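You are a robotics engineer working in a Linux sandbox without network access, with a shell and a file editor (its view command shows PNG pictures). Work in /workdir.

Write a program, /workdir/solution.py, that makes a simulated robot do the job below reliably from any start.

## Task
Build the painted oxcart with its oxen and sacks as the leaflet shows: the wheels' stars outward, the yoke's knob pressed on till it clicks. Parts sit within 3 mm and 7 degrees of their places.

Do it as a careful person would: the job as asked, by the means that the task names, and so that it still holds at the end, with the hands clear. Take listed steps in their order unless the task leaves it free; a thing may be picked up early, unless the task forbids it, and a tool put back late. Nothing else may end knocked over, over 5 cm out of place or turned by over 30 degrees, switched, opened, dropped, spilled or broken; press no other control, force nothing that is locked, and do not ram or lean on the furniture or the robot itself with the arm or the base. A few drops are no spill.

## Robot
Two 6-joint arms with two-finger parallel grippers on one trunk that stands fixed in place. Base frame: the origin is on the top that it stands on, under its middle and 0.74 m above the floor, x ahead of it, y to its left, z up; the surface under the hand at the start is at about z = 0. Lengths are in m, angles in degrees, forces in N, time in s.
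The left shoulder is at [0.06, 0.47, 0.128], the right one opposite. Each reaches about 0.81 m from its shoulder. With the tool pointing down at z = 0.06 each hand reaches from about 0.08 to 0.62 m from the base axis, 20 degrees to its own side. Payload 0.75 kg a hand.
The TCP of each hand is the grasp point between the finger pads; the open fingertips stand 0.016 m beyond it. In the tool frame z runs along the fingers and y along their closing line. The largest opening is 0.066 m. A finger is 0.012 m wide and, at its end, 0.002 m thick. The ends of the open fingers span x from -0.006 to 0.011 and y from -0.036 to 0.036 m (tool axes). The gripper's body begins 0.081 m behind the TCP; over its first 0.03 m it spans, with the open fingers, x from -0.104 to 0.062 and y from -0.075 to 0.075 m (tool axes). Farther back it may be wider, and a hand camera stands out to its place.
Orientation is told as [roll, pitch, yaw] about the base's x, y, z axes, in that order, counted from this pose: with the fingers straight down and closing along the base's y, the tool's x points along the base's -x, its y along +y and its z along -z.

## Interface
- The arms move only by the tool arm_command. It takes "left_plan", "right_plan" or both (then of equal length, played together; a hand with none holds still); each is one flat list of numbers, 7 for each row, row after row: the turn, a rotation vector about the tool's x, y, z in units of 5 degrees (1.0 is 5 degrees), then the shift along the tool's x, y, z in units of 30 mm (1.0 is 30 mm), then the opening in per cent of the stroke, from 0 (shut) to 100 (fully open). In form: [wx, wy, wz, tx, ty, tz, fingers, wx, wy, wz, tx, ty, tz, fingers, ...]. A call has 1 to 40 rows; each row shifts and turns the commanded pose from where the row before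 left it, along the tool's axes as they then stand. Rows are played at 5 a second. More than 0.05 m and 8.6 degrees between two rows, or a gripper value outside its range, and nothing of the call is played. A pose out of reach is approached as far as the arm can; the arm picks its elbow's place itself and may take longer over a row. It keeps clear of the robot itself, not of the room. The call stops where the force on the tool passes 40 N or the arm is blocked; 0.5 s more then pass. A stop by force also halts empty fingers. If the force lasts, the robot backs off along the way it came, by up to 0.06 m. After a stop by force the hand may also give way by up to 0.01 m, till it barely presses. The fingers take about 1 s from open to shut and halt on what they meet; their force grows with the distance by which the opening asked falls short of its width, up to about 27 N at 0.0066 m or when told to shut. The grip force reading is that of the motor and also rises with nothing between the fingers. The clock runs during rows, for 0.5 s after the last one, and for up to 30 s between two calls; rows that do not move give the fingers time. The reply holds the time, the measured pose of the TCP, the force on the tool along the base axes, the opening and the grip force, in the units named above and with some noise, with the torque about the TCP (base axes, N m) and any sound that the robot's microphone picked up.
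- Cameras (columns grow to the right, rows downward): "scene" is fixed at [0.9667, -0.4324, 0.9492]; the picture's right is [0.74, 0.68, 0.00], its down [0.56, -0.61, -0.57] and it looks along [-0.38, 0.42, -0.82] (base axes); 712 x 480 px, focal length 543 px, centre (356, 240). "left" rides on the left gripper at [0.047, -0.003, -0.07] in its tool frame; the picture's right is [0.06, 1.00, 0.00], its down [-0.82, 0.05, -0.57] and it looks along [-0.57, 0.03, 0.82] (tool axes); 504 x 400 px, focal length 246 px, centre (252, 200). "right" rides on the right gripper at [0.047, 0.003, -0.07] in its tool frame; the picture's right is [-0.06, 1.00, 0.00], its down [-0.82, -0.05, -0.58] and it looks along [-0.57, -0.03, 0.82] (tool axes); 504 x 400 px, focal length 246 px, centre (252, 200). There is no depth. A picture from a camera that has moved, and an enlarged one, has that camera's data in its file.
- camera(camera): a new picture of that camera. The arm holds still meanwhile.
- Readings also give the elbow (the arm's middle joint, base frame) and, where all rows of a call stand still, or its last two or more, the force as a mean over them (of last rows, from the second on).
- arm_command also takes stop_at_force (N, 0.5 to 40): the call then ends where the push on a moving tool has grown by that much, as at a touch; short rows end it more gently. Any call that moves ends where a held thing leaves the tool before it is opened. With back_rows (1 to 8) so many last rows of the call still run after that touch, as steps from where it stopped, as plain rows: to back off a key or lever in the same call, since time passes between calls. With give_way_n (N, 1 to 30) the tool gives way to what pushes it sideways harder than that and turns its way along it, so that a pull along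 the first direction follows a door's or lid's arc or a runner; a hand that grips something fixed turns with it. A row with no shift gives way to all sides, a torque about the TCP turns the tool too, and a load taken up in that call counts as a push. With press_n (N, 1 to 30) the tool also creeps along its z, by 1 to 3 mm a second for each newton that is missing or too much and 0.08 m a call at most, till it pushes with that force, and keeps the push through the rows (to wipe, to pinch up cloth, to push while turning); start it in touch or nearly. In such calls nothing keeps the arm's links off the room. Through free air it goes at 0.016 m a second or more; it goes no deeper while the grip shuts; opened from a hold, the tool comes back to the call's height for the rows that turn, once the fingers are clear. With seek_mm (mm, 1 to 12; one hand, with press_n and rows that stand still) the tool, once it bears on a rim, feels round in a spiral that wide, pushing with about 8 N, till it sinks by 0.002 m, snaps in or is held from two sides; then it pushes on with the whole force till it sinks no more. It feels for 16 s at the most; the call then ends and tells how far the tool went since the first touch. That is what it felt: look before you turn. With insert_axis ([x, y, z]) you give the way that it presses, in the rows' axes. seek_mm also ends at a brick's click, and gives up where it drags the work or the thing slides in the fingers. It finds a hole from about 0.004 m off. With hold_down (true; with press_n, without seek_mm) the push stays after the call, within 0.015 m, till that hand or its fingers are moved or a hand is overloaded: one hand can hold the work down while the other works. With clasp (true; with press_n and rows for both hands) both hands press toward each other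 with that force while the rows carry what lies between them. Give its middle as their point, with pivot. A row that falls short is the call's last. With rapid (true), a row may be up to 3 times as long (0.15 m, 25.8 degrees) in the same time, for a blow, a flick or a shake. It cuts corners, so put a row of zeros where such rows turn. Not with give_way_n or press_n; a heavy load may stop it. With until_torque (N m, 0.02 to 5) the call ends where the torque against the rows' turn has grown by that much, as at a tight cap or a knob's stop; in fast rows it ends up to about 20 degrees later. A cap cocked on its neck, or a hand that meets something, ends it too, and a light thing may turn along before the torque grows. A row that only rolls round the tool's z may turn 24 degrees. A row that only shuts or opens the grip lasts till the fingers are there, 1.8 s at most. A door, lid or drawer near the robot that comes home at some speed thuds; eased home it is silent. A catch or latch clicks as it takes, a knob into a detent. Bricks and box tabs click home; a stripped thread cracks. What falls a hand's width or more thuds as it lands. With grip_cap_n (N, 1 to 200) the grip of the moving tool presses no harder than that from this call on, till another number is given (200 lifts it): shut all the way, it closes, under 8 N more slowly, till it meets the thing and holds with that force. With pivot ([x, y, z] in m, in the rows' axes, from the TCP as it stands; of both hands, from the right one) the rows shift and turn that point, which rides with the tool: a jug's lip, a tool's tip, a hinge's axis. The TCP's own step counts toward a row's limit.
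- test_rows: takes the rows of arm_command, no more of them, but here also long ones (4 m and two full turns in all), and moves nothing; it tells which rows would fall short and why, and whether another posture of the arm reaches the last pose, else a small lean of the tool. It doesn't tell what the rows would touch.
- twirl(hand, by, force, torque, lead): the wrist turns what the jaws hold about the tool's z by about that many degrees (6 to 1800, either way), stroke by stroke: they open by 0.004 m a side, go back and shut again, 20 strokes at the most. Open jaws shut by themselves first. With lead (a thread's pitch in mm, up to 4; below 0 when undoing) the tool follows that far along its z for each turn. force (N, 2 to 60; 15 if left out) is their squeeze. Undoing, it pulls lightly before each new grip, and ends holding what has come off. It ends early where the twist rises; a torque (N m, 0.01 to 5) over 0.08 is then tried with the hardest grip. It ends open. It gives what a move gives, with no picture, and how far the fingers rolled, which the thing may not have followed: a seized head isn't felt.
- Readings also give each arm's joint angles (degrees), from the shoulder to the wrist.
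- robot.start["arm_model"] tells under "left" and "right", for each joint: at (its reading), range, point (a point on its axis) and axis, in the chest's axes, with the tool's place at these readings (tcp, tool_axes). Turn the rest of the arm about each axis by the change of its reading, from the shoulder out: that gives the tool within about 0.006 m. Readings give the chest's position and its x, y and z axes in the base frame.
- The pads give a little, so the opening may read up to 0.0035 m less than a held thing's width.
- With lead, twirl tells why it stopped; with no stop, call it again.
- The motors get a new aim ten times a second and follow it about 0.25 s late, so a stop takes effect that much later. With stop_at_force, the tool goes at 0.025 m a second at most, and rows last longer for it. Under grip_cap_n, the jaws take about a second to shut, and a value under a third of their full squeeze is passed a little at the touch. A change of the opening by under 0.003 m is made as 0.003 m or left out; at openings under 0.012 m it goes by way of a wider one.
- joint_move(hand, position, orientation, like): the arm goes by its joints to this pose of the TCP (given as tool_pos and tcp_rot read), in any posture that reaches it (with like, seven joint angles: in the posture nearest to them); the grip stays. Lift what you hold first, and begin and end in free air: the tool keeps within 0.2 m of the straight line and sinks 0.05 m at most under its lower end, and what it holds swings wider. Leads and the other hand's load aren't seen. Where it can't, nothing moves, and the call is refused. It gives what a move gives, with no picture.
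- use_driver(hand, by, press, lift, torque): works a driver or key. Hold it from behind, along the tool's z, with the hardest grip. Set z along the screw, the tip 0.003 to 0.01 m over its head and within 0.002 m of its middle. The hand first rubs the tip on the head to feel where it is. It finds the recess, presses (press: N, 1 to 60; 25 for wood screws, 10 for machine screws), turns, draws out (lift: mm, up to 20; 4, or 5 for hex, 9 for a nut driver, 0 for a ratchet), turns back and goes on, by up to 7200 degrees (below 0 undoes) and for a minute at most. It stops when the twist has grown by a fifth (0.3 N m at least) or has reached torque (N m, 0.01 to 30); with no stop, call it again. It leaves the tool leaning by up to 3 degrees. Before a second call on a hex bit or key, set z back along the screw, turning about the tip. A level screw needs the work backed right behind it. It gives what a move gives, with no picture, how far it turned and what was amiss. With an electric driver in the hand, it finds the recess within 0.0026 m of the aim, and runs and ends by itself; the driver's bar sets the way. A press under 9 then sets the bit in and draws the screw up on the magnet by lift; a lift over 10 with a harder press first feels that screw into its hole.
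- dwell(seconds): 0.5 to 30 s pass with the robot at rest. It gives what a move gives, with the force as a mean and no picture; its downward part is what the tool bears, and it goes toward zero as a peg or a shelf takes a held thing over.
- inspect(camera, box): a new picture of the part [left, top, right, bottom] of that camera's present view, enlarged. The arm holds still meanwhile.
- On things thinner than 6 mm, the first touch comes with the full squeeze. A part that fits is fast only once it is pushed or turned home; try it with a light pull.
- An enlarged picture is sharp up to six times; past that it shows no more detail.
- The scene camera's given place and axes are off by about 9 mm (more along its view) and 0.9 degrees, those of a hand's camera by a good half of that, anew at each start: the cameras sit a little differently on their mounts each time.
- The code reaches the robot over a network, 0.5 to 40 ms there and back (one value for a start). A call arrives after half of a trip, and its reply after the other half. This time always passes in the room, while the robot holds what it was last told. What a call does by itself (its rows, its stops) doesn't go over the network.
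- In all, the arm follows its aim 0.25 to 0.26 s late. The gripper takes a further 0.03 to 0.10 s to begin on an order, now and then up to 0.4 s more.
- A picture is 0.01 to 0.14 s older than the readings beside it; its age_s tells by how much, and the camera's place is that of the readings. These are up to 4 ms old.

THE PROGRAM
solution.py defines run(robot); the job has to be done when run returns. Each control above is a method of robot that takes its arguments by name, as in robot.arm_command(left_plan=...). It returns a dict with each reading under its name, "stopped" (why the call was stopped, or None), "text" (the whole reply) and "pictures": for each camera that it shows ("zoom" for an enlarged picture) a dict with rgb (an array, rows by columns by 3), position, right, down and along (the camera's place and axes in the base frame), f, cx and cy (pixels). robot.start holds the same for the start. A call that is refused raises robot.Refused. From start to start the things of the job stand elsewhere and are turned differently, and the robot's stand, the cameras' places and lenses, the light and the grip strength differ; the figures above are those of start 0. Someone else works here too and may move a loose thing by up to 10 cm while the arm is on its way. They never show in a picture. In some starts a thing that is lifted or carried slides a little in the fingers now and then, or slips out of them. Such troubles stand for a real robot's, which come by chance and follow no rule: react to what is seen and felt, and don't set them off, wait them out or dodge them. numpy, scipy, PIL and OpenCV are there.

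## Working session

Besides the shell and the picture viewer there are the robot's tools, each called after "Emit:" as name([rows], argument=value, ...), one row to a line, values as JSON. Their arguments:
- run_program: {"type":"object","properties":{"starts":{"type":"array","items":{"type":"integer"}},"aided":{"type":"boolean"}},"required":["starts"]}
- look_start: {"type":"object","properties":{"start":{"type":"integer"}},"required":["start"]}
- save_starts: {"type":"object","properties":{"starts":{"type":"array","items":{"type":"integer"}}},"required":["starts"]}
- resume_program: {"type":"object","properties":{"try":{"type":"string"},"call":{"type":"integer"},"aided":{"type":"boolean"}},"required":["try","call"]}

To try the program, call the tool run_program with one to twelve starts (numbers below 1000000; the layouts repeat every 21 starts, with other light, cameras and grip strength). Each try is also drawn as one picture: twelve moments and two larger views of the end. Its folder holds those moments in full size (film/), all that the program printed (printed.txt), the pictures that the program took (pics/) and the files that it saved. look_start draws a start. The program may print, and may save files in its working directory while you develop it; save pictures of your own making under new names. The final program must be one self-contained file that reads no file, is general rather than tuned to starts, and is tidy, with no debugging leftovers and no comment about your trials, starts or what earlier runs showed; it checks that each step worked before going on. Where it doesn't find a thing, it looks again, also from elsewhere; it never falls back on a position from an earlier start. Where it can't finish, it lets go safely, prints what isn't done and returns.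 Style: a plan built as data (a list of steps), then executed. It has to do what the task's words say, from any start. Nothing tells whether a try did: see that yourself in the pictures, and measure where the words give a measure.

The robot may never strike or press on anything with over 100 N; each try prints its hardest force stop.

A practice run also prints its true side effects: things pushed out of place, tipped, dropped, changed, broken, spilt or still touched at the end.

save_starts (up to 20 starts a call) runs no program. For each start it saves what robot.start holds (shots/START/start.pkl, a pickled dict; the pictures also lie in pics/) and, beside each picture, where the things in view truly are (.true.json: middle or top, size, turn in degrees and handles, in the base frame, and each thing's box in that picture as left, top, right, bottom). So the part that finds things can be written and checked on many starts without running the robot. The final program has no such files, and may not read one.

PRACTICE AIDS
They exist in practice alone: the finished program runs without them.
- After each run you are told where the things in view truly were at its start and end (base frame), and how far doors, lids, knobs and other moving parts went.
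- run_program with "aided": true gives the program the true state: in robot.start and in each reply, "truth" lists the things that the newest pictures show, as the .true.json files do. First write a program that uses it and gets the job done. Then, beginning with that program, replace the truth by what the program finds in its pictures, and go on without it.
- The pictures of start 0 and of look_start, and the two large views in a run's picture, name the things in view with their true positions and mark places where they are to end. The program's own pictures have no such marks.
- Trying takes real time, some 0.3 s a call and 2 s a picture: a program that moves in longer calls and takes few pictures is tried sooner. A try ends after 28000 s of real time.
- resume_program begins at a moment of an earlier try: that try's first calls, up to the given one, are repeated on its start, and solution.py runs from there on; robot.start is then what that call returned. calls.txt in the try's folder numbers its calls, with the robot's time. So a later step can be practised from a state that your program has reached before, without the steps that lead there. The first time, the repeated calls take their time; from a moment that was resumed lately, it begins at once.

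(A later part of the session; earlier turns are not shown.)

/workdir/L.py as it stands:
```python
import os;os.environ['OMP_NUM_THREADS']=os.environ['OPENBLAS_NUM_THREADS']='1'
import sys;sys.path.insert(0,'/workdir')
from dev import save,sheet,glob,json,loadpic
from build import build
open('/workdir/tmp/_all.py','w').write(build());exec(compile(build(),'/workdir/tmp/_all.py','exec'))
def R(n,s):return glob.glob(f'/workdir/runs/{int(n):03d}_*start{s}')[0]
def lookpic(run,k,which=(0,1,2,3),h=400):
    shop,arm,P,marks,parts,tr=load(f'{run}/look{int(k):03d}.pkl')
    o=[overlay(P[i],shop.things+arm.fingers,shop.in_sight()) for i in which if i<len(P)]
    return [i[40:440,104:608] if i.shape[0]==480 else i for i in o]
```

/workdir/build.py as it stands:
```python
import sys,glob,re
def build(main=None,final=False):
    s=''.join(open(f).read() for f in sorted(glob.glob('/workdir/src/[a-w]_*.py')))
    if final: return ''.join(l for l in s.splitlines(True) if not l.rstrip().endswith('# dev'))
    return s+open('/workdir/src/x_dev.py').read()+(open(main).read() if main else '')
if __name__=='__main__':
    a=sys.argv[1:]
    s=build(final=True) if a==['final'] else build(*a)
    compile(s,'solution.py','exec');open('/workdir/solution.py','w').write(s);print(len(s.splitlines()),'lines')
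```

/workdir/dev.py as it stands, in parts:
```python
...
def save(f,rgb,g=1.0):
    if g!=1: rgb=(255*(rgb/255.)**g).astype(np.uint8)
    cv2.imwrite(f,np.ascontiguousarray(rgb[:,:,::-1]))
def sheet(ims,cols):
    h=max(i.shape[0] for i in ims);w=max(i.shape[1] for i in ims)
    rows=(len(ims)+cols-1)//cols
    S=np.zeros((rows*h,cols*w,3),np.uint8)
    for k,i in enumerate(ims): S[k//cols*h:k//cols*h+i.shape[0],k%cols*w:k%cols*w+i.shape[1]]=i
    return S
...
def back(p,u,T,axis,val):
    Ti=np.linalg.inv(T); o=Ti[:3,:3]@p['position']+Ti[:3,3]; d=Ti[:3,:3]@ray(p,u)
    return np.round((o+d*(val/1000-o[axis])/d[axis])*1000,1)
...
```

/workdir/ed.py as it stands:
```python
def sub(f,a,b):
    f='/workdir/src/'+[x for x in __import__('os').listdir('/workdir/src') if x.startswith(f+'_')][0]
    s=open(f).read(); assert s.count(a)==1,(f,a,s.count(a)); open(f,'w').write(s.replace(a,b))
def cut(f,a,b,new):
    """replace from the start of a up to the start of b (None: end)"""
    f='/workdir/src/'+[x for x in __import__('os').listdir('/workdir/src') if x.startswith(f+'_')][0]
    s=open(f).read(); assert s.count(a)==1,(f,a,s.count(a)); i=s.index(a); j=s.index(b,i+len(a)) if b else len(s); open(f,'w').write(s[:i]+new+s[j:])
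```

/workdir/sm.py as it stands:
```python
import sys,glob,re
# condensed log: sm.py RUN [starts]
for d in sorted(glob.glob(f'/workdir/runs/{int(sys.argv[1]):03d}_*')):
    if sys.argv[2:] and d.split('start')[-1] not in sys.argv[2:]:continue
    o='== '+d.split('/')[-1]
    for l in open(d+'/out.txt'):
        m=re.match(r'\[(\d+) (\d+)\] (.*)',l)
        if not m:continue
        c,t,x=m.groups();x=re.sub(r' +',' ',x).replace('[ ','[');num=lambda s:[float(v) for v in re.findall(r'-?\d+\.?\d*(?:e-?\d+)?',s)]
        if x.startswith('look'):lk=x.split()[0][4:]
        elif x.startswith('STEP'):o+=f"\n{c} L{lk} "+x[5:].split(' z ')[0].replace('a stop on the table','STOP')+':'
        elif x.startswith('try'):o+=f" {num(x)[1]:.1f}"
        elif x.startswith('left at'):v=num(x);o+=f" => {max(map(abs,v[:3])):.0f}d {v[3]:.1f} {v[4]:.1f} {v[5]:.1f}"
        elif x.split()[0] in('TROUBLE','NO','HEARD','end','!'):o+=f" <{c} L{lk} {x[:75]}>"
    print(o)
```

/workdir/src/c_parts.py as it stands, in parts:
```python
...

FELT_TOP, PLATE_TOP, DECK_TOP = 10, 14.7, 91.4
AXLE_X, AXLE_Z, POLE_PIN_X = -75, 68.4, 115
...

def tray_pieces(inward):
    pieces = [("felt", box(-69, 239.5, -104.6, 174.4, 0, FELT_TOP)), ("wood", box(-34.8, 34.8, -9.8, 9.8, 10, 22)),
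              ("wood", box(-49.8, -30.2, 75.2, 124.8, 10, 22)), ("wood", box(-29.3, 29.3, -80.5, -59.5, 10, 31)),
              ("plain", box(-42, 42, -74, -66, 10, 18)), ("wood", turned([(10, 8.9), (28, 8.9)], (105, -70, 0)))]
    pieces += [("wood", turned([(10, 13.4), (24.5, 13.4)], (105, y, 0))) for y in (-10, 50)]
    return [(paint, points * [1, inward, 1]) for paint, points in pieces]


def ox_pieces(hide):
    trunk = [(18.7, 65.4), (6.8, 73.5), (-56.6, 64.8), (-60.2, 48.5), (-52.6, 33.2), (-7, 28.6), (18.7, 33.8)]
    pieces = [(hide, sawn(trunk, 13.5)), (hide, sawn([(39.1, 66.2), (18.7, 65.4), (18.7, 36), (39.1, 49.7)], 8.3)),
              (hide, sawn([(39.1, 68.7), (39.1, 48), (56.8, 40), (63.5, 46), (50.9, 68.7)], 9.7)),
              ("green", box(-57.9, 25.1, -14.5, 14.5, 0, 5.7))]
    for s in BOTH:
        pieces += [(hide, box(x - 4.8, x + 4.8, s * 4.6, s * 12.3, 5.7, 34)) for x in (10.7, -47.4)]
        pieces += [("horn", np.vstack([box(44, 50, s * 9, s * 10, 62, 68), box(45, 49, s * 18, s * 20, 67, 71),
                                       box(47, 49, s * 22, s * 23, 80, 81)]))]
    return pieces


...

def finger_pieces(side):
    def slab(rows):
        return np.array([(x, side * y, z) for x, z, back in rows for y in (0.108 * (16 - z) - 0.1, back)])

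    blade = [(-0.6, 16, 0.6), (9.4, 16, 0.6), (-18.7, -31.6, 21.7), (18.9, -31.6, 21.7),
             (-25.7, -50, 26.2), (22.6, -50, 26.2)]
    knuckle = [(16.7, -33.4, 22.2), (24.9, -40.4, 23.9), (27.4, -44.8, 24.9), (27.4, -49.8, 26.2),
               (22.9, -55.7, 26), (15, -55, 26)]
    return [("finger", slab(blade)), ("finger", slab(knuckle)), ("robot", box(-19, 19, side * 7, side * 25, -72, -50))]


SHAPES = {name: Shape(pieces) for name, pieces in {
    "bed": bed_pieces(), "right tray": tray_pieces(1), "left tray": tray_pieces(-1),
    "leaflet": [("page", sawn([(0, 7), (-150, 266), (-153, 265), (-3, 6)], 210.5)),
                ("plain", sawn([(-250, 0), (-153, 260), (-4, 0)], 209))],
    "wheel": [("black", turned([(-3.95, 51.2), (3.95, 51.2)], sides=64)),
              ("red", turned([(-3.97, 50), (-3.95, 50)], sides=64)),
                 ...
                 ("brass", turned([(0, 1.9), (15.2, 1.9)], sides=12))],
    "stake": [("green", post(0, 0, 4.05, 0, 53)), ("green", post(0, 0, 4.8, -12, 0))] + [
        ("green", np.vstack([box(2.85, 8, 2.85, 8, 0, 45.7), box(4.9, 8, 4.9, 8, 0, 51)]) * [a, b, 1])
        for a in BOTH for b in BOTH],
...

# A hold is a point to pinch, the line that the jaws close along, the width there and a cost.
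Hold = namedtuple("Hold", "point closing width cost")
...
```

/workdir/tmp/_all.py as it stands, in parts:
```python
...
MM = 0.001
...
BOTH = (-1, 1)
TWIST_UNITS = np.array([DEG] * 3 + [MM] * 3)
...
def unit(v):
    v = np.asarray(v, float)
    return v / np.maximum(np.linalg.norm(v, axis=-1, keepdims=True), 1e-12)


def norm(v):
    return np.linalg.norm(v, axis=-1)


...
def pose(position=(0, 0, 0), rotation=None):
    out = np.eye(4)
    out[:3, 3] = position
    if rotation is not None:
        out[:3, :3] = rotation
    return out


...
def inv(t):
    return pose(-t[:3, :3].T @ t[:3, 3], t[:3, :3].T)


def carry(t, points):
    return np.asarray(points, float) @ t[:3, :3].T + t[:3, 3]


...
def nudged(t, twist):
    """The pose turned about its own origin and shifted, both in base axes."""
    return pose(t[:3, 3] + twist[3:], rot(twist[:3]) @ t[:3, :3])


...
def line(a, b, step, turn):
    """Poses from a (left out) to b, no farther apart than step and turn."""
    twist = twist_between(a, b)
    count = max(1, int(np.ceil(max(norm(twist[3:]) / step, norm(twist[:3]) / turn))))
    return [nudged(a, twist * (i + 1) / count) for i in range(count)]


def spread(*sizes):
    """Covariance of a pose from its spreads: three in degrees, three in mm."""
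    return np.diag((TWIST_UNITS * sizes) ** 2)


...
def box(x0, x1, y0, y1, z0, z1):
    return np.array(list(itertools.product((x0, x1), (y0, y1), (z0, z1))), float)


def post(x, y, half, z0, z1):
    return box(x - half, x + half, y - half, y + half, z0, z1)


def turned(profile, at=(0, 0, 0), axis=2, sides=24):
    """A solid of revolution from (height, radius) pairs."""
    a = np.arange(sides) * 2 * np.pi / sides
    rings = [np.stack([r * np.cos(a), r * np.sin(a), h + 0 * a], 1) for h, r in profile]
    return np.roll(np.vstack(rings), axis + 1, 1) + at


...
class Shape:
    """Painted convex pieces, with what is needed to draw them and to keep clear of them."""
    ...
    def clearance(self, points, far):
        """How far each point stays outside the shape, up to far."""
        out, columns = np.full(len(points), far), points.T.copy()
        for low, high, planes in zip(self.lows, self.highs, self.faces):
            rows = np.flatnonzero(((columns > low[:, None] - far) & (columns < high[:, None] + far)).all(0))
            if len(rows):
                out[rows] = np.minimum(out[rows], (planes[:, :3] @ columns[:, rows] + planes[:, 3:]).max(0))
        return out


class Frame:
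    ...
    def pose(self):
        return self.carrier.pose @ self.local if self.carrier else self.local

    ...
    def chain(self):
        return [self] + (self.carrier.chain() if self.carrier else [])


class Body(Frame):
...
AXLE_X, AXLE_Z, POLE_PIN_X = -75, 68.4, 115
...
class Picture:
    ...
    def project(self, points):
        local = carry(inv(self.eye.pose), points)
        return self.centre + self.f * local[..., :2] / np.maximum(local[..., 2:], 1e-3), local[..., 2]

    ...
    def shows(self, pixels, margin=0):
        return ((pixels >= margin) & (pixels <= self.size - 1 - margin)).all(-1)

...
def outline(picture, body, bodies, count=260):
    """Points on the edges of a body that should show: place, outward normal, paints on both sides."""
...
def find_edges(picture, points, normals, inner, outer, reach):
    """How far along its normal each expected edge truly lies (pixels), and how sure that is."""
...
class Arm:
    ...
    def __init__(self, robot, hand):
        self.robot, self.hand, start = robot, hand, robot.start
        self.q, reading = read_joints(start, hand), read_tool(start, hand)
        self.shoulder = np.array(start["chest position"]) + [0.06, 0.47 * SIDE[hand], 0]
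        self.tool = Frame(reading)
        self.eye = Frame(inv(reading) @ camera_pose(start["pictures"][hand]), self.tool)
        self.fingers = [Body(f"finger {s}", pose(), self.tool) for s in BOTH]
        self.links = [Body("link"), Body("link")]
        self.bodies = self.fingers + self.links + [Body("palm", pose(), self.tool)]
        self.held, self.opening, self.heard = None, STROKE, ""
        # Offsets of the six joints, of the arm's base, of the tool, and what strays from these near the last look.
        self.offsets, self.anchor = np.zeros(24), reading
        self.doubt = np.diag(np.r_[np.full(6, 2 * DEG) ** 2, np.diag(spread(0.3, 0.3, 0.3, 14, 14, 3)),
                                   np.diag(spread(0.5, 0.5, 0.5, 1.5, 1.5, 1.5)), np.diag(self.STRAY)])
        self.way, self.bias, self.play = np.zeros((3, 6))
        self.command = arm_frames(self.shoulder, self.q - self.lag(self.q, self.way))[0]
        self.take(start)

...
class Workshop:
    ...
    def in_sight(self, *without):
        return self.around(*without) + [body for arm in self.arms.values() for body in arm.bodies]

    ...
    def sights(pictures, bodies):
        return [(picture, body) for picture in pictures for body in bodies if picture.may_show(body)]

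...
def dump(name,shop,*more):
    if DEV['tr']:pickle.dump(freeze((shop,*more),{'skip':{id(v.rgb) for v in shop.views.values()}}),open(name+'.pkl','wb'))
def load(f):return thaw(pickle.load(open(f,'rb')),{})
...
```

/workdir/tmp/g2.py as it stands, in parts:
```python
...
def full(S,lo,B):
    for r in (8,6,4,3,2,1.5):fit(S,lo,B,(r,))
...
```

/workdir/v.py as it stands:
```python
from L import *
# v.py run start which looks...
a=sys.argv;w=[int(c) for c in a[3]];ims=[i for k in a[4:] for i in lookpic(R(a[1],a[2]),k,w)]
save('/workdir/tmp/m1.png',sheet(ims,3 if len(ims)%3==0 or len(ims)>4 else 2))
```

View /workdir/tmp/m1.png

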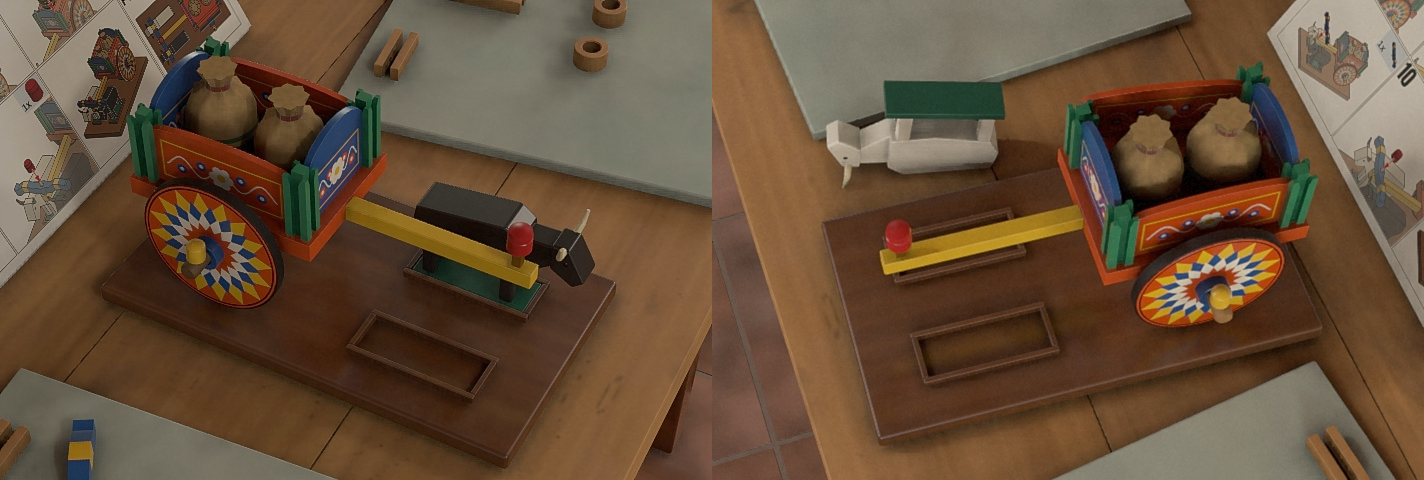

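```bash
cd /workdir
grep -e look -e STEP runs/011_start4/out.txt | sed -n 58,72p | sed 's/  */ /g'; ./py v.py 11 4 123 56
```

```text
[475 461] look52 right dtool [ 0.01 0.12 0.15 0.47 -0.33 -0.06] share 0.74 0.79 stake 0.79/0.26
[487 471] look53 right dtool [-0.04 -0.09 -0. -0.48 0.6 0.38] share 0.84 0.79 stake 0.86/0.00
[492 476] look54 right dtool [-0.01 0.05 0.11 0.67 -0.61 -0.41] share 0.79 0.86 stake 0.75/0.72
[499 480] look55 right dtool [-0.03 -0. 0.04 0.36 -0.53 0.39] share 0.76 0.87 stake 0.74/0.80
[518 497] look56 right dtool [ 0.07 0.06 0.02 0.34 -0.11 0.14] share 0.72 0.86 stake 0.75/0.61
[527 504] look57 right dtool [ 0.02 -0.01 0.02 -0.04 0.02 0.31] share 0.74 0.86 stake 0.78/0.74
[537 511] look58 right dtool [ 0. 0. 0.03 -0.13 -0.26 -0.04] share 0.73 0.86 stake 0.74/0.72
[546 518] look59 right dtool [ 0. -0. -0. 0.22 0.18 0.03] share 0.75 0.86 stake 0.78/0.78
[555 524] look60 right dtool [-0.03 0.04 0.03 -0.21 -0.27 -0.25] share 0.76 0.86 stake 0.80/0.80
[565 531] look61 right dtool [ 0.02 0. -0. -0.13 0.1 0.17] share 0.74 0.86 stake 0.73/0.76
[574 538] look62 right dtool [-0.02 -0. 0.01 0.27 -0.08 -0.19] share 0.74 0.85 stake 0.73/0.67
[586 547] look63 right dtool [ 0.01 -0. -0.01 0.03 -0.05 0.03] share 0.74 0.85 stake 0.74/0.68
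[595 553] look64 right dtool [-0.01 0.03 0.01 -0.05 -0.06 -0.03] share 0.72 0.85 stake 0.69/0.67
[605 561] look65 right dtool [ 0.02 0.01 0. 0. -0.02 0.19] share 0.72 0.84 stake 0.68/0.69
[615 569] look66 right dtool [-0.01 -0. -0.01 0.01 0.03 0.05] share 0.75 0.83 stake 0.73/0.62
```

View /workdir/tmp/m1.png

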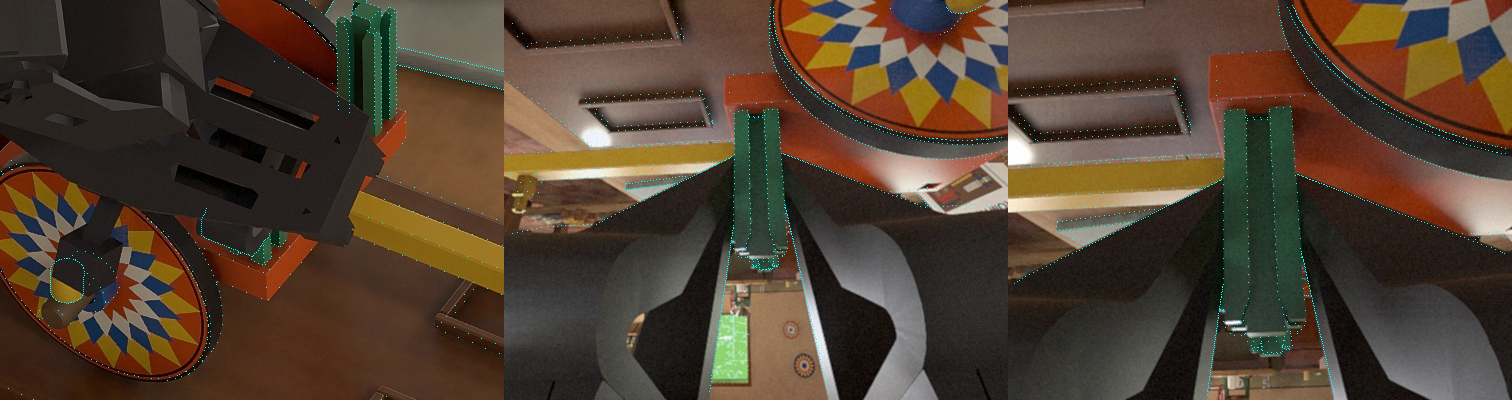

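```bash
cd /workdir && cat >> L.py <<'EOF'
def wire(p,bodies,g=.55):
    im=(255*(p.rgb/255.)**g).astype(np.uint8)
    for b in bodies:
        for e in b.shape.edges:
            u=p.project(carry(b.pose,e[:6].reshape(2,3)))[0].round().astype(int);cv2.line(im,tuple(u[0].tolist()),tuple(u[1].tolist()),(0,255,255),1)
    return im
EOF
cat > tmp/t5.py <<'EOF'
from L import *
C=[]
for f in sorted(glob.glob('runs/01[01]*/look*.pkl'))[::2]:
    shop,arm,P,*_=load(f);p=P[0];X=carry(arm.tool.pose,box(-.1,.06,-.06,.06,-.15,-.06));u=p.project(X)[0]
    if p.shows(u,-15).all():C.append((unit(carry(inv(arm.tool.pose),p.eye.pose[:3,3])+[0,0,.1]),f))
pickle.dump(C,open('tmp/C.pkl','wb'))
EOF
./py tmp/t5.py; cat > tmp/t6.py <<'EOF'
from L import *
C=pickle.load(open('tmp/C.pkl','rb'));o=[]
for d in ([0,1,0],[0,-1,0],[-1,0,0],[1,0,0]):
    v,f=max(C,key=lambda c:c[0]@d);print(v,f);shop,arm,P,*_=load(f);o.append(wire(P[0],[arm.bodies[-1],Body('lens',arm.tool.pose)]+arm.links))
save('tmp/m1.png',sheet(o,2))
EOF
./py tmp/t6.py
```

```text
[ 0.57  0.69 -0.44] runs/011_start7/look137.pkl
[-0.46 -0.77 -0.44] runs/011_start7/look159.pkl
[-0.78  0.26 -0.57] runs/011_start8/look060.pkl
[ 0.96 -0.07 -0.28] runs/011_start7/look185.pkl
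```

View /workdir/tmp/m1.png

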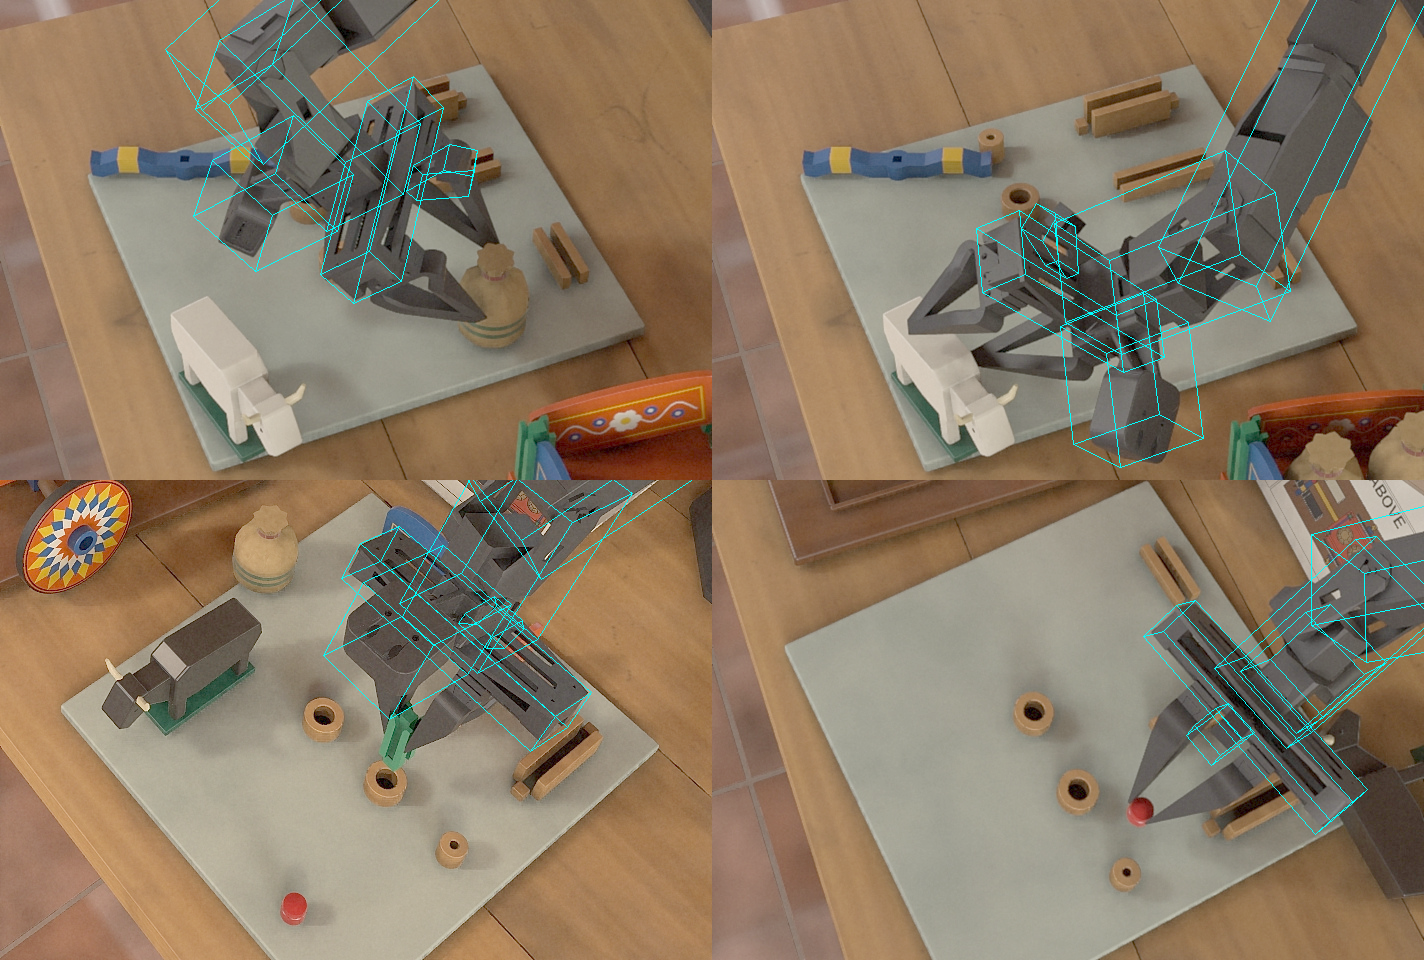

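```bash
cd /workdir && ./py - <<'EOF'
from ed import *
sub('b','''def post(x, y''','''def bevelled(corners, by):
    inward = by * np.sign(corners.mean(0) - corners)
    return np.vstack([corners + inward * (1 - axis) for axis in np.eye(3)])


def post(x, y''')
sub('d','''            if len(rows):
                d, piece, n''','''            if len(rows) and norm(to) > 0.03:
                d, piece, n''')
sub('f','[Body("palm", pose(), self.tool)]','[Body(kind, pose(), self.tool) for kind in ("palm", "lens")]')
cut('c','FELT_TOP, PLATE_TOP, DECK_TOP =','def ox_pieces','''FELT_TOP, PLATE_TOP, DECK_TOP = 10, 16, 92
AXLE_X, AXLE_Z, POLE_PIN_X = -75, 68, 115


def bed_pieces():
    pieces = [
        ("plate", bevelled(box(-154.5, 154.5, -89.5, 89.5, 0, 15.8), 2.0)), ("plain", post(AXLE_X, 0, 12, 15, 60)),
        ("red", bevelled(box(-144.0, -6.0, -51.1, 51.1, 77.1, DECK_TOP), 0.7)),
        ("yellow", bevelled(box(-7, 127.0, -5.9, 5.9, 77.3, 89.8), 0.6)),
        ("blue", box(-83.9, -66.1, -54.6, 54.6, 59.4, 78)), ("brass", post(POLE_PIN_X, 0, 3.05, 89, 101.0)),
        ("brass", turned([(101, 2.4), (109.4, 2.4), (110.6, 1.5)], (POLE_PIN_X, 0, 0), sides=12)),
        ("wood", turned([(-89.4, 6.05), (89.4, 6.05)], (AXLE_X, 0, AXLE_Z), axis=1))]
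    for s in BOTH:
        pieces += [("hole", post(AXLE_X + a * 58, s * 40, 5.25, DECK_TOP, DECK_TOP + 2e-2)) for a in BOTH]
        pieces += [("hole", turned([(5, 2.2), (6.05 + 1e-2, 2.2)], (AXLE_X, s * 80.0, AXLE_Z), sides=12))]
        pieces += [("plate", box(x0, x1, s * y0, s * y1, 15, 19.8)) for x0, x1, y0, y1 in (
            (24.6, 116.1, 21.5, 23.5), (24.6, 116.1, 56.7, 58.7), (24.6, 26.6, 21.5, 58.7), (114.1, 116.1, 21.5, 58.7))]
    return pieces


def tray_pieces(inward):
    pieces = [("felt", box(-69.0, 239.5, -104.6, 174.4, 0, FELT_TOP)), ("wood", box(-34.8, 34.8, -9.8, 9.8, 10, 22)),
              ("wood", box(-49.8, -30.2, 75.2, 124.8, 10, 22)), ("wood", box(-29.3, 29.3, -80.5, -59.5, 10, 31.0)),
              ("plain", box(-42, 42, -74, -66, 10, 18)), ("wood", turned([(10, 8.9), (28, 8.9)], (105, -70, 0)))]
    pieces += [("wood", turned([(10, 13.4), (24.5, 13.4)], (105, y, 0))) for y in (-10, 50)]
    return [(paint, points * [1, inward, 1]) for paint, points in pieces]


''')
sub('c','''    "stake": [("green", post(0, 0, 4.05, 0, 53)), ("green", post(0, 0, 4.8, -12, 0))] + [
        ("green", np.vstack([box(2.85, 8, 2.85, 8, 0, 45.7), box(4.9, 8, 4.9, 8, 0, 51)]) * [a, b, 1])''','''    "stake": [("green", post(0, 0, 4.05, 0, 52.9)), ("green", post(0, 0, 4.8, -11.9, 0))] + [
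        ("green", np.vstack([box(2.85, 7.9, 2.85, 7.9, 0, 45.7), box(4.9, 7.9, 4.9, 7.9, 0, 51.0)]) * [a, b, 1])''')
EOF
cat > tmp/shapefit.py <<'EOF'
from L import *
import re
from scipy.spatial import cKDTree
src=open('src/c_parts.py').read();head=src[:src.index('# A hold is')]
# parameters: float literals, shared by value within a section
marks_=[m.start() for m in re.finditer(r'\ndef |\n    "[a-z]',head)]
toks=[(m.start(),m.end(),(int(np.searchsorted(marks_,m.start())),m.group())) for m in re.finditer(r'(?<![\w.])\d+\.\d+',head)]
secname=lambda k:re.search(r'(def |")([\w ]+)',head[marks_[k-1]:]).group(2)
FIX=lambda k:secname(k[0]) in('finger_pieces','leaflet','tray_pieces') or k[1] in('0.02','3.97','3.95','12.82','12.8','12.2')
keys=list(dict.fromkeys(t[2] for t in toks if not FIX(t[2])));p0=np.array([float(k[1]) for k in keys]);p=p0.copy();NP=len(p)
def text(p,f='%.5f'):
    s=head
    for a,b,k in toks[::-1]:
        if k in keys:s=s[:a]+(f%p[keys.index(k)])+s[b:]
    return s
def raw(p):
    g=dict(globals());g['Shape']=lambda x:x;exec(text(p),g);return g['SHAPES']
cat=lambda r:{k:np.vstack([x for _,x in v])*MM for k,v in r.items()}
files=eval(sys.argv[1]);runs=sorted({f.rsplit('/',1)[0] for f in files});D=[(runs.index(f.rsplit('/',1)[0]),load(f)) for f in files]
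NG=NP+9*len(runs);E=np.zeros((len(runs),9));EP=np.r_[TWIST_UNITS*[.5,.5,.5,8,8,8],[float(os.environ.get('FP',1e-5))]*3]
for r,(shop,arm,P,marks,parts,_) in D:
    for a in shop.arms.values():a.bodies.append(Body('lens',pose(),a.tool))
for it,reach in enumerate((2,1.2,.8,.8)):
    r_=raw(p);X0=cat(r_);SHAPES.update({k:Shape(v) for k,v in r_.items()});dX=[cat(raw(p+.01*e)) for e in np.eye(NP)]
    dX={k:np.stack([(d[k]-X0[k])/.01 for d in dX],-1) for k in X0};EI={k:[cKDTree(X0[k]).query(SHAPES[k].edges[:,s])[1] for s in(slice(0,3),slice(3,6))] for k in X0}
    pr=np.r_[np.full(NP,.5),np.tile(EP,len(runs))]**-2.;H=np.diag(pr);G=pr*np.r_[p0-p,-E.ravel()];tot=np.zeros(3);back=[]
    for r,(shop,arm,P,marks,parts,_) in D:
        for b in shop.in_sight():b.shape=SHAPES[b.kind]
        S=shop.sights(P,marks)+shop.sights(P[:2],arm.fingers);seen={b for _,b in S}
        lo={arm.tool:spread(.7,.7,.7,3,3,3)}
        for b in marks:
            if b in seen:lo[b]=spread(.01,.01,1,3,3,.01) if b in shop.floors else spread(2,2,2,1.5,1.5,1.5)
        sl={f:slice(NG+6*i,NG+6*i+6) for i,f in enumerate(lo)};n=NG+6*len(lo);h=np.zeros((n,n));g=np.zeros(n)
        for f in lo:h[sl[f],sl[f]]=np.linalg.inv(lo[f])
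        for pic,b in S:
            s=outline(pic,b,shop.in_sight())
            if s is None or len(s[0])<3:continue
            miss,sure=find_edges(pic,*s,reach*MM);X,N=s[:2];u,d=pic.project(X);z=pic.f/d
            pull=z[:,None]*np.c_[N,-((u-pic.centre)*N).sum(1)/pic.f]@pic.eye.pose[:3,:3].T;noise=np.hypot(.5,.15*MM*z)
            w=sure/(1+(miss/np.maximum(noise*1.5,.5*reach*MM*z))**2)**2/noise**2/(1+len(miss)/40);j=np.zeros((len(X),n))
            for fs,sg in((b.chain(),1),(pic.eye.chain(),-1)):
                for f in sl.keys()&fs:j[:,sl[f]]+=sg*np.c_[np.cross(X-f.pose[:3,3],pull),pull]
            o=NP+9*r
            if pic.eye is shop.scene:j[:,o:o+6]=-np.c_[np.cross(X-pic.eye.pose[:3,3],pull),pull]
            j[:,o+(6 if pic.eye is shop.scene else 7+(arm.hand=='right'))]=((u-pic.centre)*N).sum(1)
            L=carry(inv(b.pose),X);e=b.shape.edges;A,B=e[:,:3],e[:,3:6]-e[:,:3];t=np.clip(((L[:,None]-A)*B).sum(2)/(B*B).sum(1),0,1);k=norm(A+t[...,None]*B-L[:,None]).argmin(1);t=t[np.arange(len(k)),k][:,None,None]
            j[:,:NP]=np.einsum('ni,nip->np',pull@b.pose[:3,:3],dX[b.kind][EI[b.kind][0][k]]*(1-t)+dX[b.kind][EI[b.kind][1][k]]*t)
            h+=j.T@(j*w[:,None]);g+=j.T@(w*miss);tot+=[len(X),((sure>.1)&(abs(miss)<3*noise)).sum(),((sure>.1)&(abs(miss)<noise)).sum()]
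        K=np.linalg.solve(h[NG:,NG:],np.c_[h[NG:,:NG],g[NG:]]);H+=h[:NG,:NG]-h[:NG,NG:]@K[:,:-1];G+=g[:NG]-h[:NG,NG:]@K[:,-1];back.append((lo,K))
    x=np.linalg.solve(H,G)*1.3;p+=x[:NP];dE=x[NP:].reshape(-1,9);E+=dE
    for (r,(shop,arm,P,*_)),(lo,K) in zip(D,back):
        y=1.3*K[:,-1]-K[:,:-1]@x
        for i,f in enumerate(lo):f.pose=nudged(f.pose,y[6*i:6*i+6])
        shop.scene.pose=nudged(shop.scene.pose,dE[r,:6])
        for pic in P:pic.f*=1+dE[r,6 if pic.eye is shop.scene else 7+(arm.hand=='right')]
    print(it,tot[1:]/tot[0]*100,flush=True)
print(E/np.r_[TWIST_UNITS,[1e-3]*3]);last=None
for k,v in zip(keys,p):
    if k[0]!=last:print('\n'+secname(k[0]),end=': ');last=k[0]
    print(f'{k[1]}>{v:.2f}',end=' ')
open('tmp/c_fit.py','w').write(re.sub(r'(\.\d)0\b',r'\1',text(np.round(p*20)/20,'%.2f'))+src[len(head):])
EOF
time FP=0.01 ./py tmp/shapefit.py "sorted(glob.glob('runs/011_start4/look*'))[::2]+sorted(glob.glob('runs/011_start7/look*'))[:80:2]+sorted(glob.glob('runs/011_start8/look*'))[:25]+glob.glob('runs/010_*/look*')"
```

```text
0 [76.52 52.77]
1 [80.54 58.75]
2 [80.75 59.72]
3 [80.74 60.78]
[[-0.06 -0.05 -0.01 -5.21  5.32 -8.29 -8.89 -1.35  3.39]
 [-0.01  0.01  0.02 -7.05 -4.05 -5.99 -6.44 -0.86 -4.85]
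 [-0.03  0.03 -0.03  0.45 -0.02 -0.62  0.15  1.51 -7.09]
 [-0.06 -0.04  0.03 -0.97  2.57 -1.05 -2.65 -6.6  -5.31]
 [ 0.   -0.03  0.   -0.5  -0.23 -0.02  0.09 -1.94 -4.97]
 [ 0.03 -0.01 -0.   -1.03 -1.68 -1.43 -2.03 -6.64 -6.85]]

bed_pieces: 154.5>153.92 89.5>88.17 15.8>15.16 2.0>0.71 144.0>143.79 6.0>6.07 51.1>51.06 77.1>78.13 0.7>0.25 127.0>127.10 5.9>6.12 77.3>78.28 89.8>90.06 0.6>0.41 83.9>83.82 66.1>66.09 54.6>54.34 59.4>60.02 3.05>2.99 101.0>101.47 2.4>2.36 109.4>109.36 110.6>110.98 1.5>1.50 89.4>89.03 6.05>6.02 5.25>5.09 2.2>2.19 80.0>80.17 19.8>21.15 24.6>23.60 116.1>116.51 21.5>20.78 23.5>24.05 56.7>55.85 58.7>59.30 26.6>27.41 114.1>112.90 
ox_pieces: 18.7>18.73 65.4>65.13 6.8>6.56 73.5>73.55 56.6>56.02 64.8>65.05 60.2>59.79 48.5>48.69 52.6>52.49 33.2>33.02 28.6>28.53 33.8>33.93 13.5>13.44 39.1>39.24 66.2>66.35 49.7>49.56 8.3>8.42 68.7>68.59 56.8>56.49 63.5>63.05 50.9>50.81 9.7>9.83 57.9>57.86 25.1>24.73 14.5>14.35 5.7>5.79 4.8>4.78 4.6>4.59 12.3>12.21 10.7>10.78 47.4>47.22 
yoke_pieces: 20.4>20.43 0.2>0.13 32.9>32.92 47.2>47.16 60.1>60.09 0.1>0.07 2.1>2.13 12.1>11.95 6.5>6.51 9.45>9.47 3.2>3.11 
wheel: 51.2>50.92 10.85>10.46 6.35>6.21 
linchpin: 15.2>15.35 6.05>6.18 26.1>25.95 2.7>2.74 1.9>1.95 
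stake: 4.05>4.05 52.9>51.93 4.8>4.93 11.9>11.44 2.85>2.80 7.9>7.98 45.7>44.68 4.9>4.94 51.0>49.93 
side: 53.2>53.17 40.2>40.08 43.1>42.81 46.1>45.78 47.1>46.73 2.3>2.46 
gate: 35.25>35.14 42.4>43.54 57.9>57.90 60.3>60.46 2.3>2.34 
sack: 18.3>18.20 23.6>23.85 20.5>20.70 8.8>8.74 67.6>67.67 12.9>12.59 54.7>54.73 8.6>8.82 58.6>58.57 15.8>15.76 23.8>23.86 19.6>19.60 23.7>23.70 27.4>27.40 
knob: 7.65>7.63 10.1>9.36 7.45>7.52 15.2>15.21 7.3>7.39 16.8>16.80 0.3>0.30 
real	2m0.723s
user	1m59.572s
sys	0m1.083s
```

```bash
cd /workdir && cp tmp/c_fit.py src/c_parts.py && ./py tmp/shapefit.py "sorted(glob.glob('runs/011_start4/look*'))[1::2]+sorted(glob.glob('runs/011_start7/look*'))[1:80:2]+sorted(glob.glob('runs/011_start8/look*'))[:25]" | grep -e ^3 -e ^bed -e ^stake -e ^wheel; cp tmp/c_fit.py src/c_parts.py; awk -F'[][ ]' '$2>=792 && $2<=835' runs/011_start7/out.txt | sed 's/  */ /g' | cut -c1-130;  ./py v.py 11 7 13 88 89 90
```

```text
3 [80.44 60.59]
bed_pieces: 153.9>153.75 88.15>87.62 15.15>15.66 0.7>0.93 143.8>143.61 6.05>6.16 51.05>50.96 78.15>78.40 0.25>-0.00 127.1>126.79 6.1>6.12 78.3>78.52 90.05>90.06 0.4>0.31 83.8>83.75 66.1>66.02 54.35>54.39 60.0>60.17 3.0>2.92 101.45>101.57 2.35>2.41 109.35>109.33 111.0>111.10 1.5>1.58 89.05>88.46 6.0>6.01 5.1>5.08 2.2>2.13 80.15>79.84 21.15>21.58 23.6>23.54 116.5>116.50 20.8>20.63 24.05>24.20 55.85>55.57 59.3>59.44 27.4>27.46 112.9>112.31 
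wheel: 50.9>50.90 10.45>10.36 6.2>6.23 
stake: 4.05>4.05 51.95>51.77 4.95>4.94 11.45>11.45 2.8>2.79 8.0>7.98 44.7>44.57 49.95>49.76 
[792 747] look88 right dtool [-0.15 0.3 0.09 0.41 0.53 0.11] share 0.78 0.84 side 0.79/0.92
[799 751] look89 right dtool [ 0.12 -0.13 -0.04 -0.68 0.04 0.89] share 0.8 0.84 side 0.84/0.91
[800 753] feed 54.53 [ 0.29 -0.32 -0. ] [-0.07 0.21 0.08]
[801 754] feed 51.8 [ 0.93 -0.35 -0. ] [-0.28 -0.11 0.24]
[802 755] feed 51.86 [ 0.29 -0.8 -0. ] [-0.05 -0.42 0.21]
[803 756] feed 51.14 [1.82 0.83 0. ] [ 0.42 -0.07 0.06]
[804 757] feed 50.6 [ 1.53 -0.58 -0. ] [-0.1 -0.21 -0.03]
[805 758] feed 48.45 [ 2.21 -0.55 0. ] [-0.07 -0.42 -0.08]
[806 759] feed 46.83 [ 2.05 -0.61 -0. ] [-0.13 -0.34 -0.04]
[807 760] feed 43.23 [ 1.97 -0.64 -0. ] [-0.11 -0.33 -0.1 ]
[808 762] feed 40.63 [ 2.1 -0.14 0. ] [ 0.04 -0.34 -0.1 ]
[809 763] feed 36.74 [ 2.03 -0.34 0. ] [ 0. -0.34 -0.05]
[810 764] feed 32.82 [ 2.28 -0.17 0. ] [ 0.05 -0.41 -0.02]
[811 765] feed 31.04 [2.46 0.1 0. ] [ 0.1 -0.47 0.04]
[812 766] feed 27.95 [ 1.82 -0.71 -0. ] [ 0.01 -0.37 -0.1 ]
[813 767] feed 26.02 [ 2.04 -0.04 0. ] [ 0.12 -0.4 0.06]
[814 768] feed 23.3 [ 1.49 -0.08 0. ] [ 0.05 -0.18 0.09]
[815 770] feed 22.99 [1.6 0.41 0. ] [ 0.12 -0.19 0.24]
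[816 771] feed 22.58 [1.71 0.66 0. ] [ 0.2 -0.2 0.19]
[817 772] feed 22.53 [2.04 1.16 0. ] [ 0.17 -0.5 0.3 ]
[821 772] look90 right dtool [-0.04 -0.04 -0.01 0.58 0.16 0.22] share 0.67 0.7 side 0.64/0.18
[821 772] try 0 24.06 [2.31 1.14 0. ] in hand [ 0.73 -3.03 -1.59 1.07 -0.21 -2.47]
[823 775] feed 29.92 [0.73 0.36 0. ] [ 0.18 -0.08 0.15]
[824 777] feed 29.7 [ 1.65 -0.56 -0. ] [ 0.05 -0.37 0.01]
[825 778] feed 27.39 [0.95 0.51 0. ] [ 0.35 -0.3 0.11]
[826 779] feed 25.86 [0.57 0.9 0. ] [ 0.41 -0.21 0.14]
[827 780] feed 25.77 [0.57 0.89 0. ] [ 0.4 -0.21 0.14]
[828 781] feed 25.29 [0.89 1.44 0. ] [ 0.63 -0.37 -0.01]
[829 782] feed 25.18 [1.29 1.94 0. ] [ 0.56 -0.75 0.2 ]
[833 782] look91 right dtool [ 0.06 0.04 0.04 -0.18 -0.1 0.1 ] share 0.62 0.72 side 0.55/0.12
[833 782] try 1 25.03 [-1.6 2.48 0. ] in hand [ 0.42 -3.54 -0.58 -1.39 -0.66 -3.82]
[835 786] feed 24.85 [1.37 0.66 0. ] [-0.53 -0.37 0.51]
```

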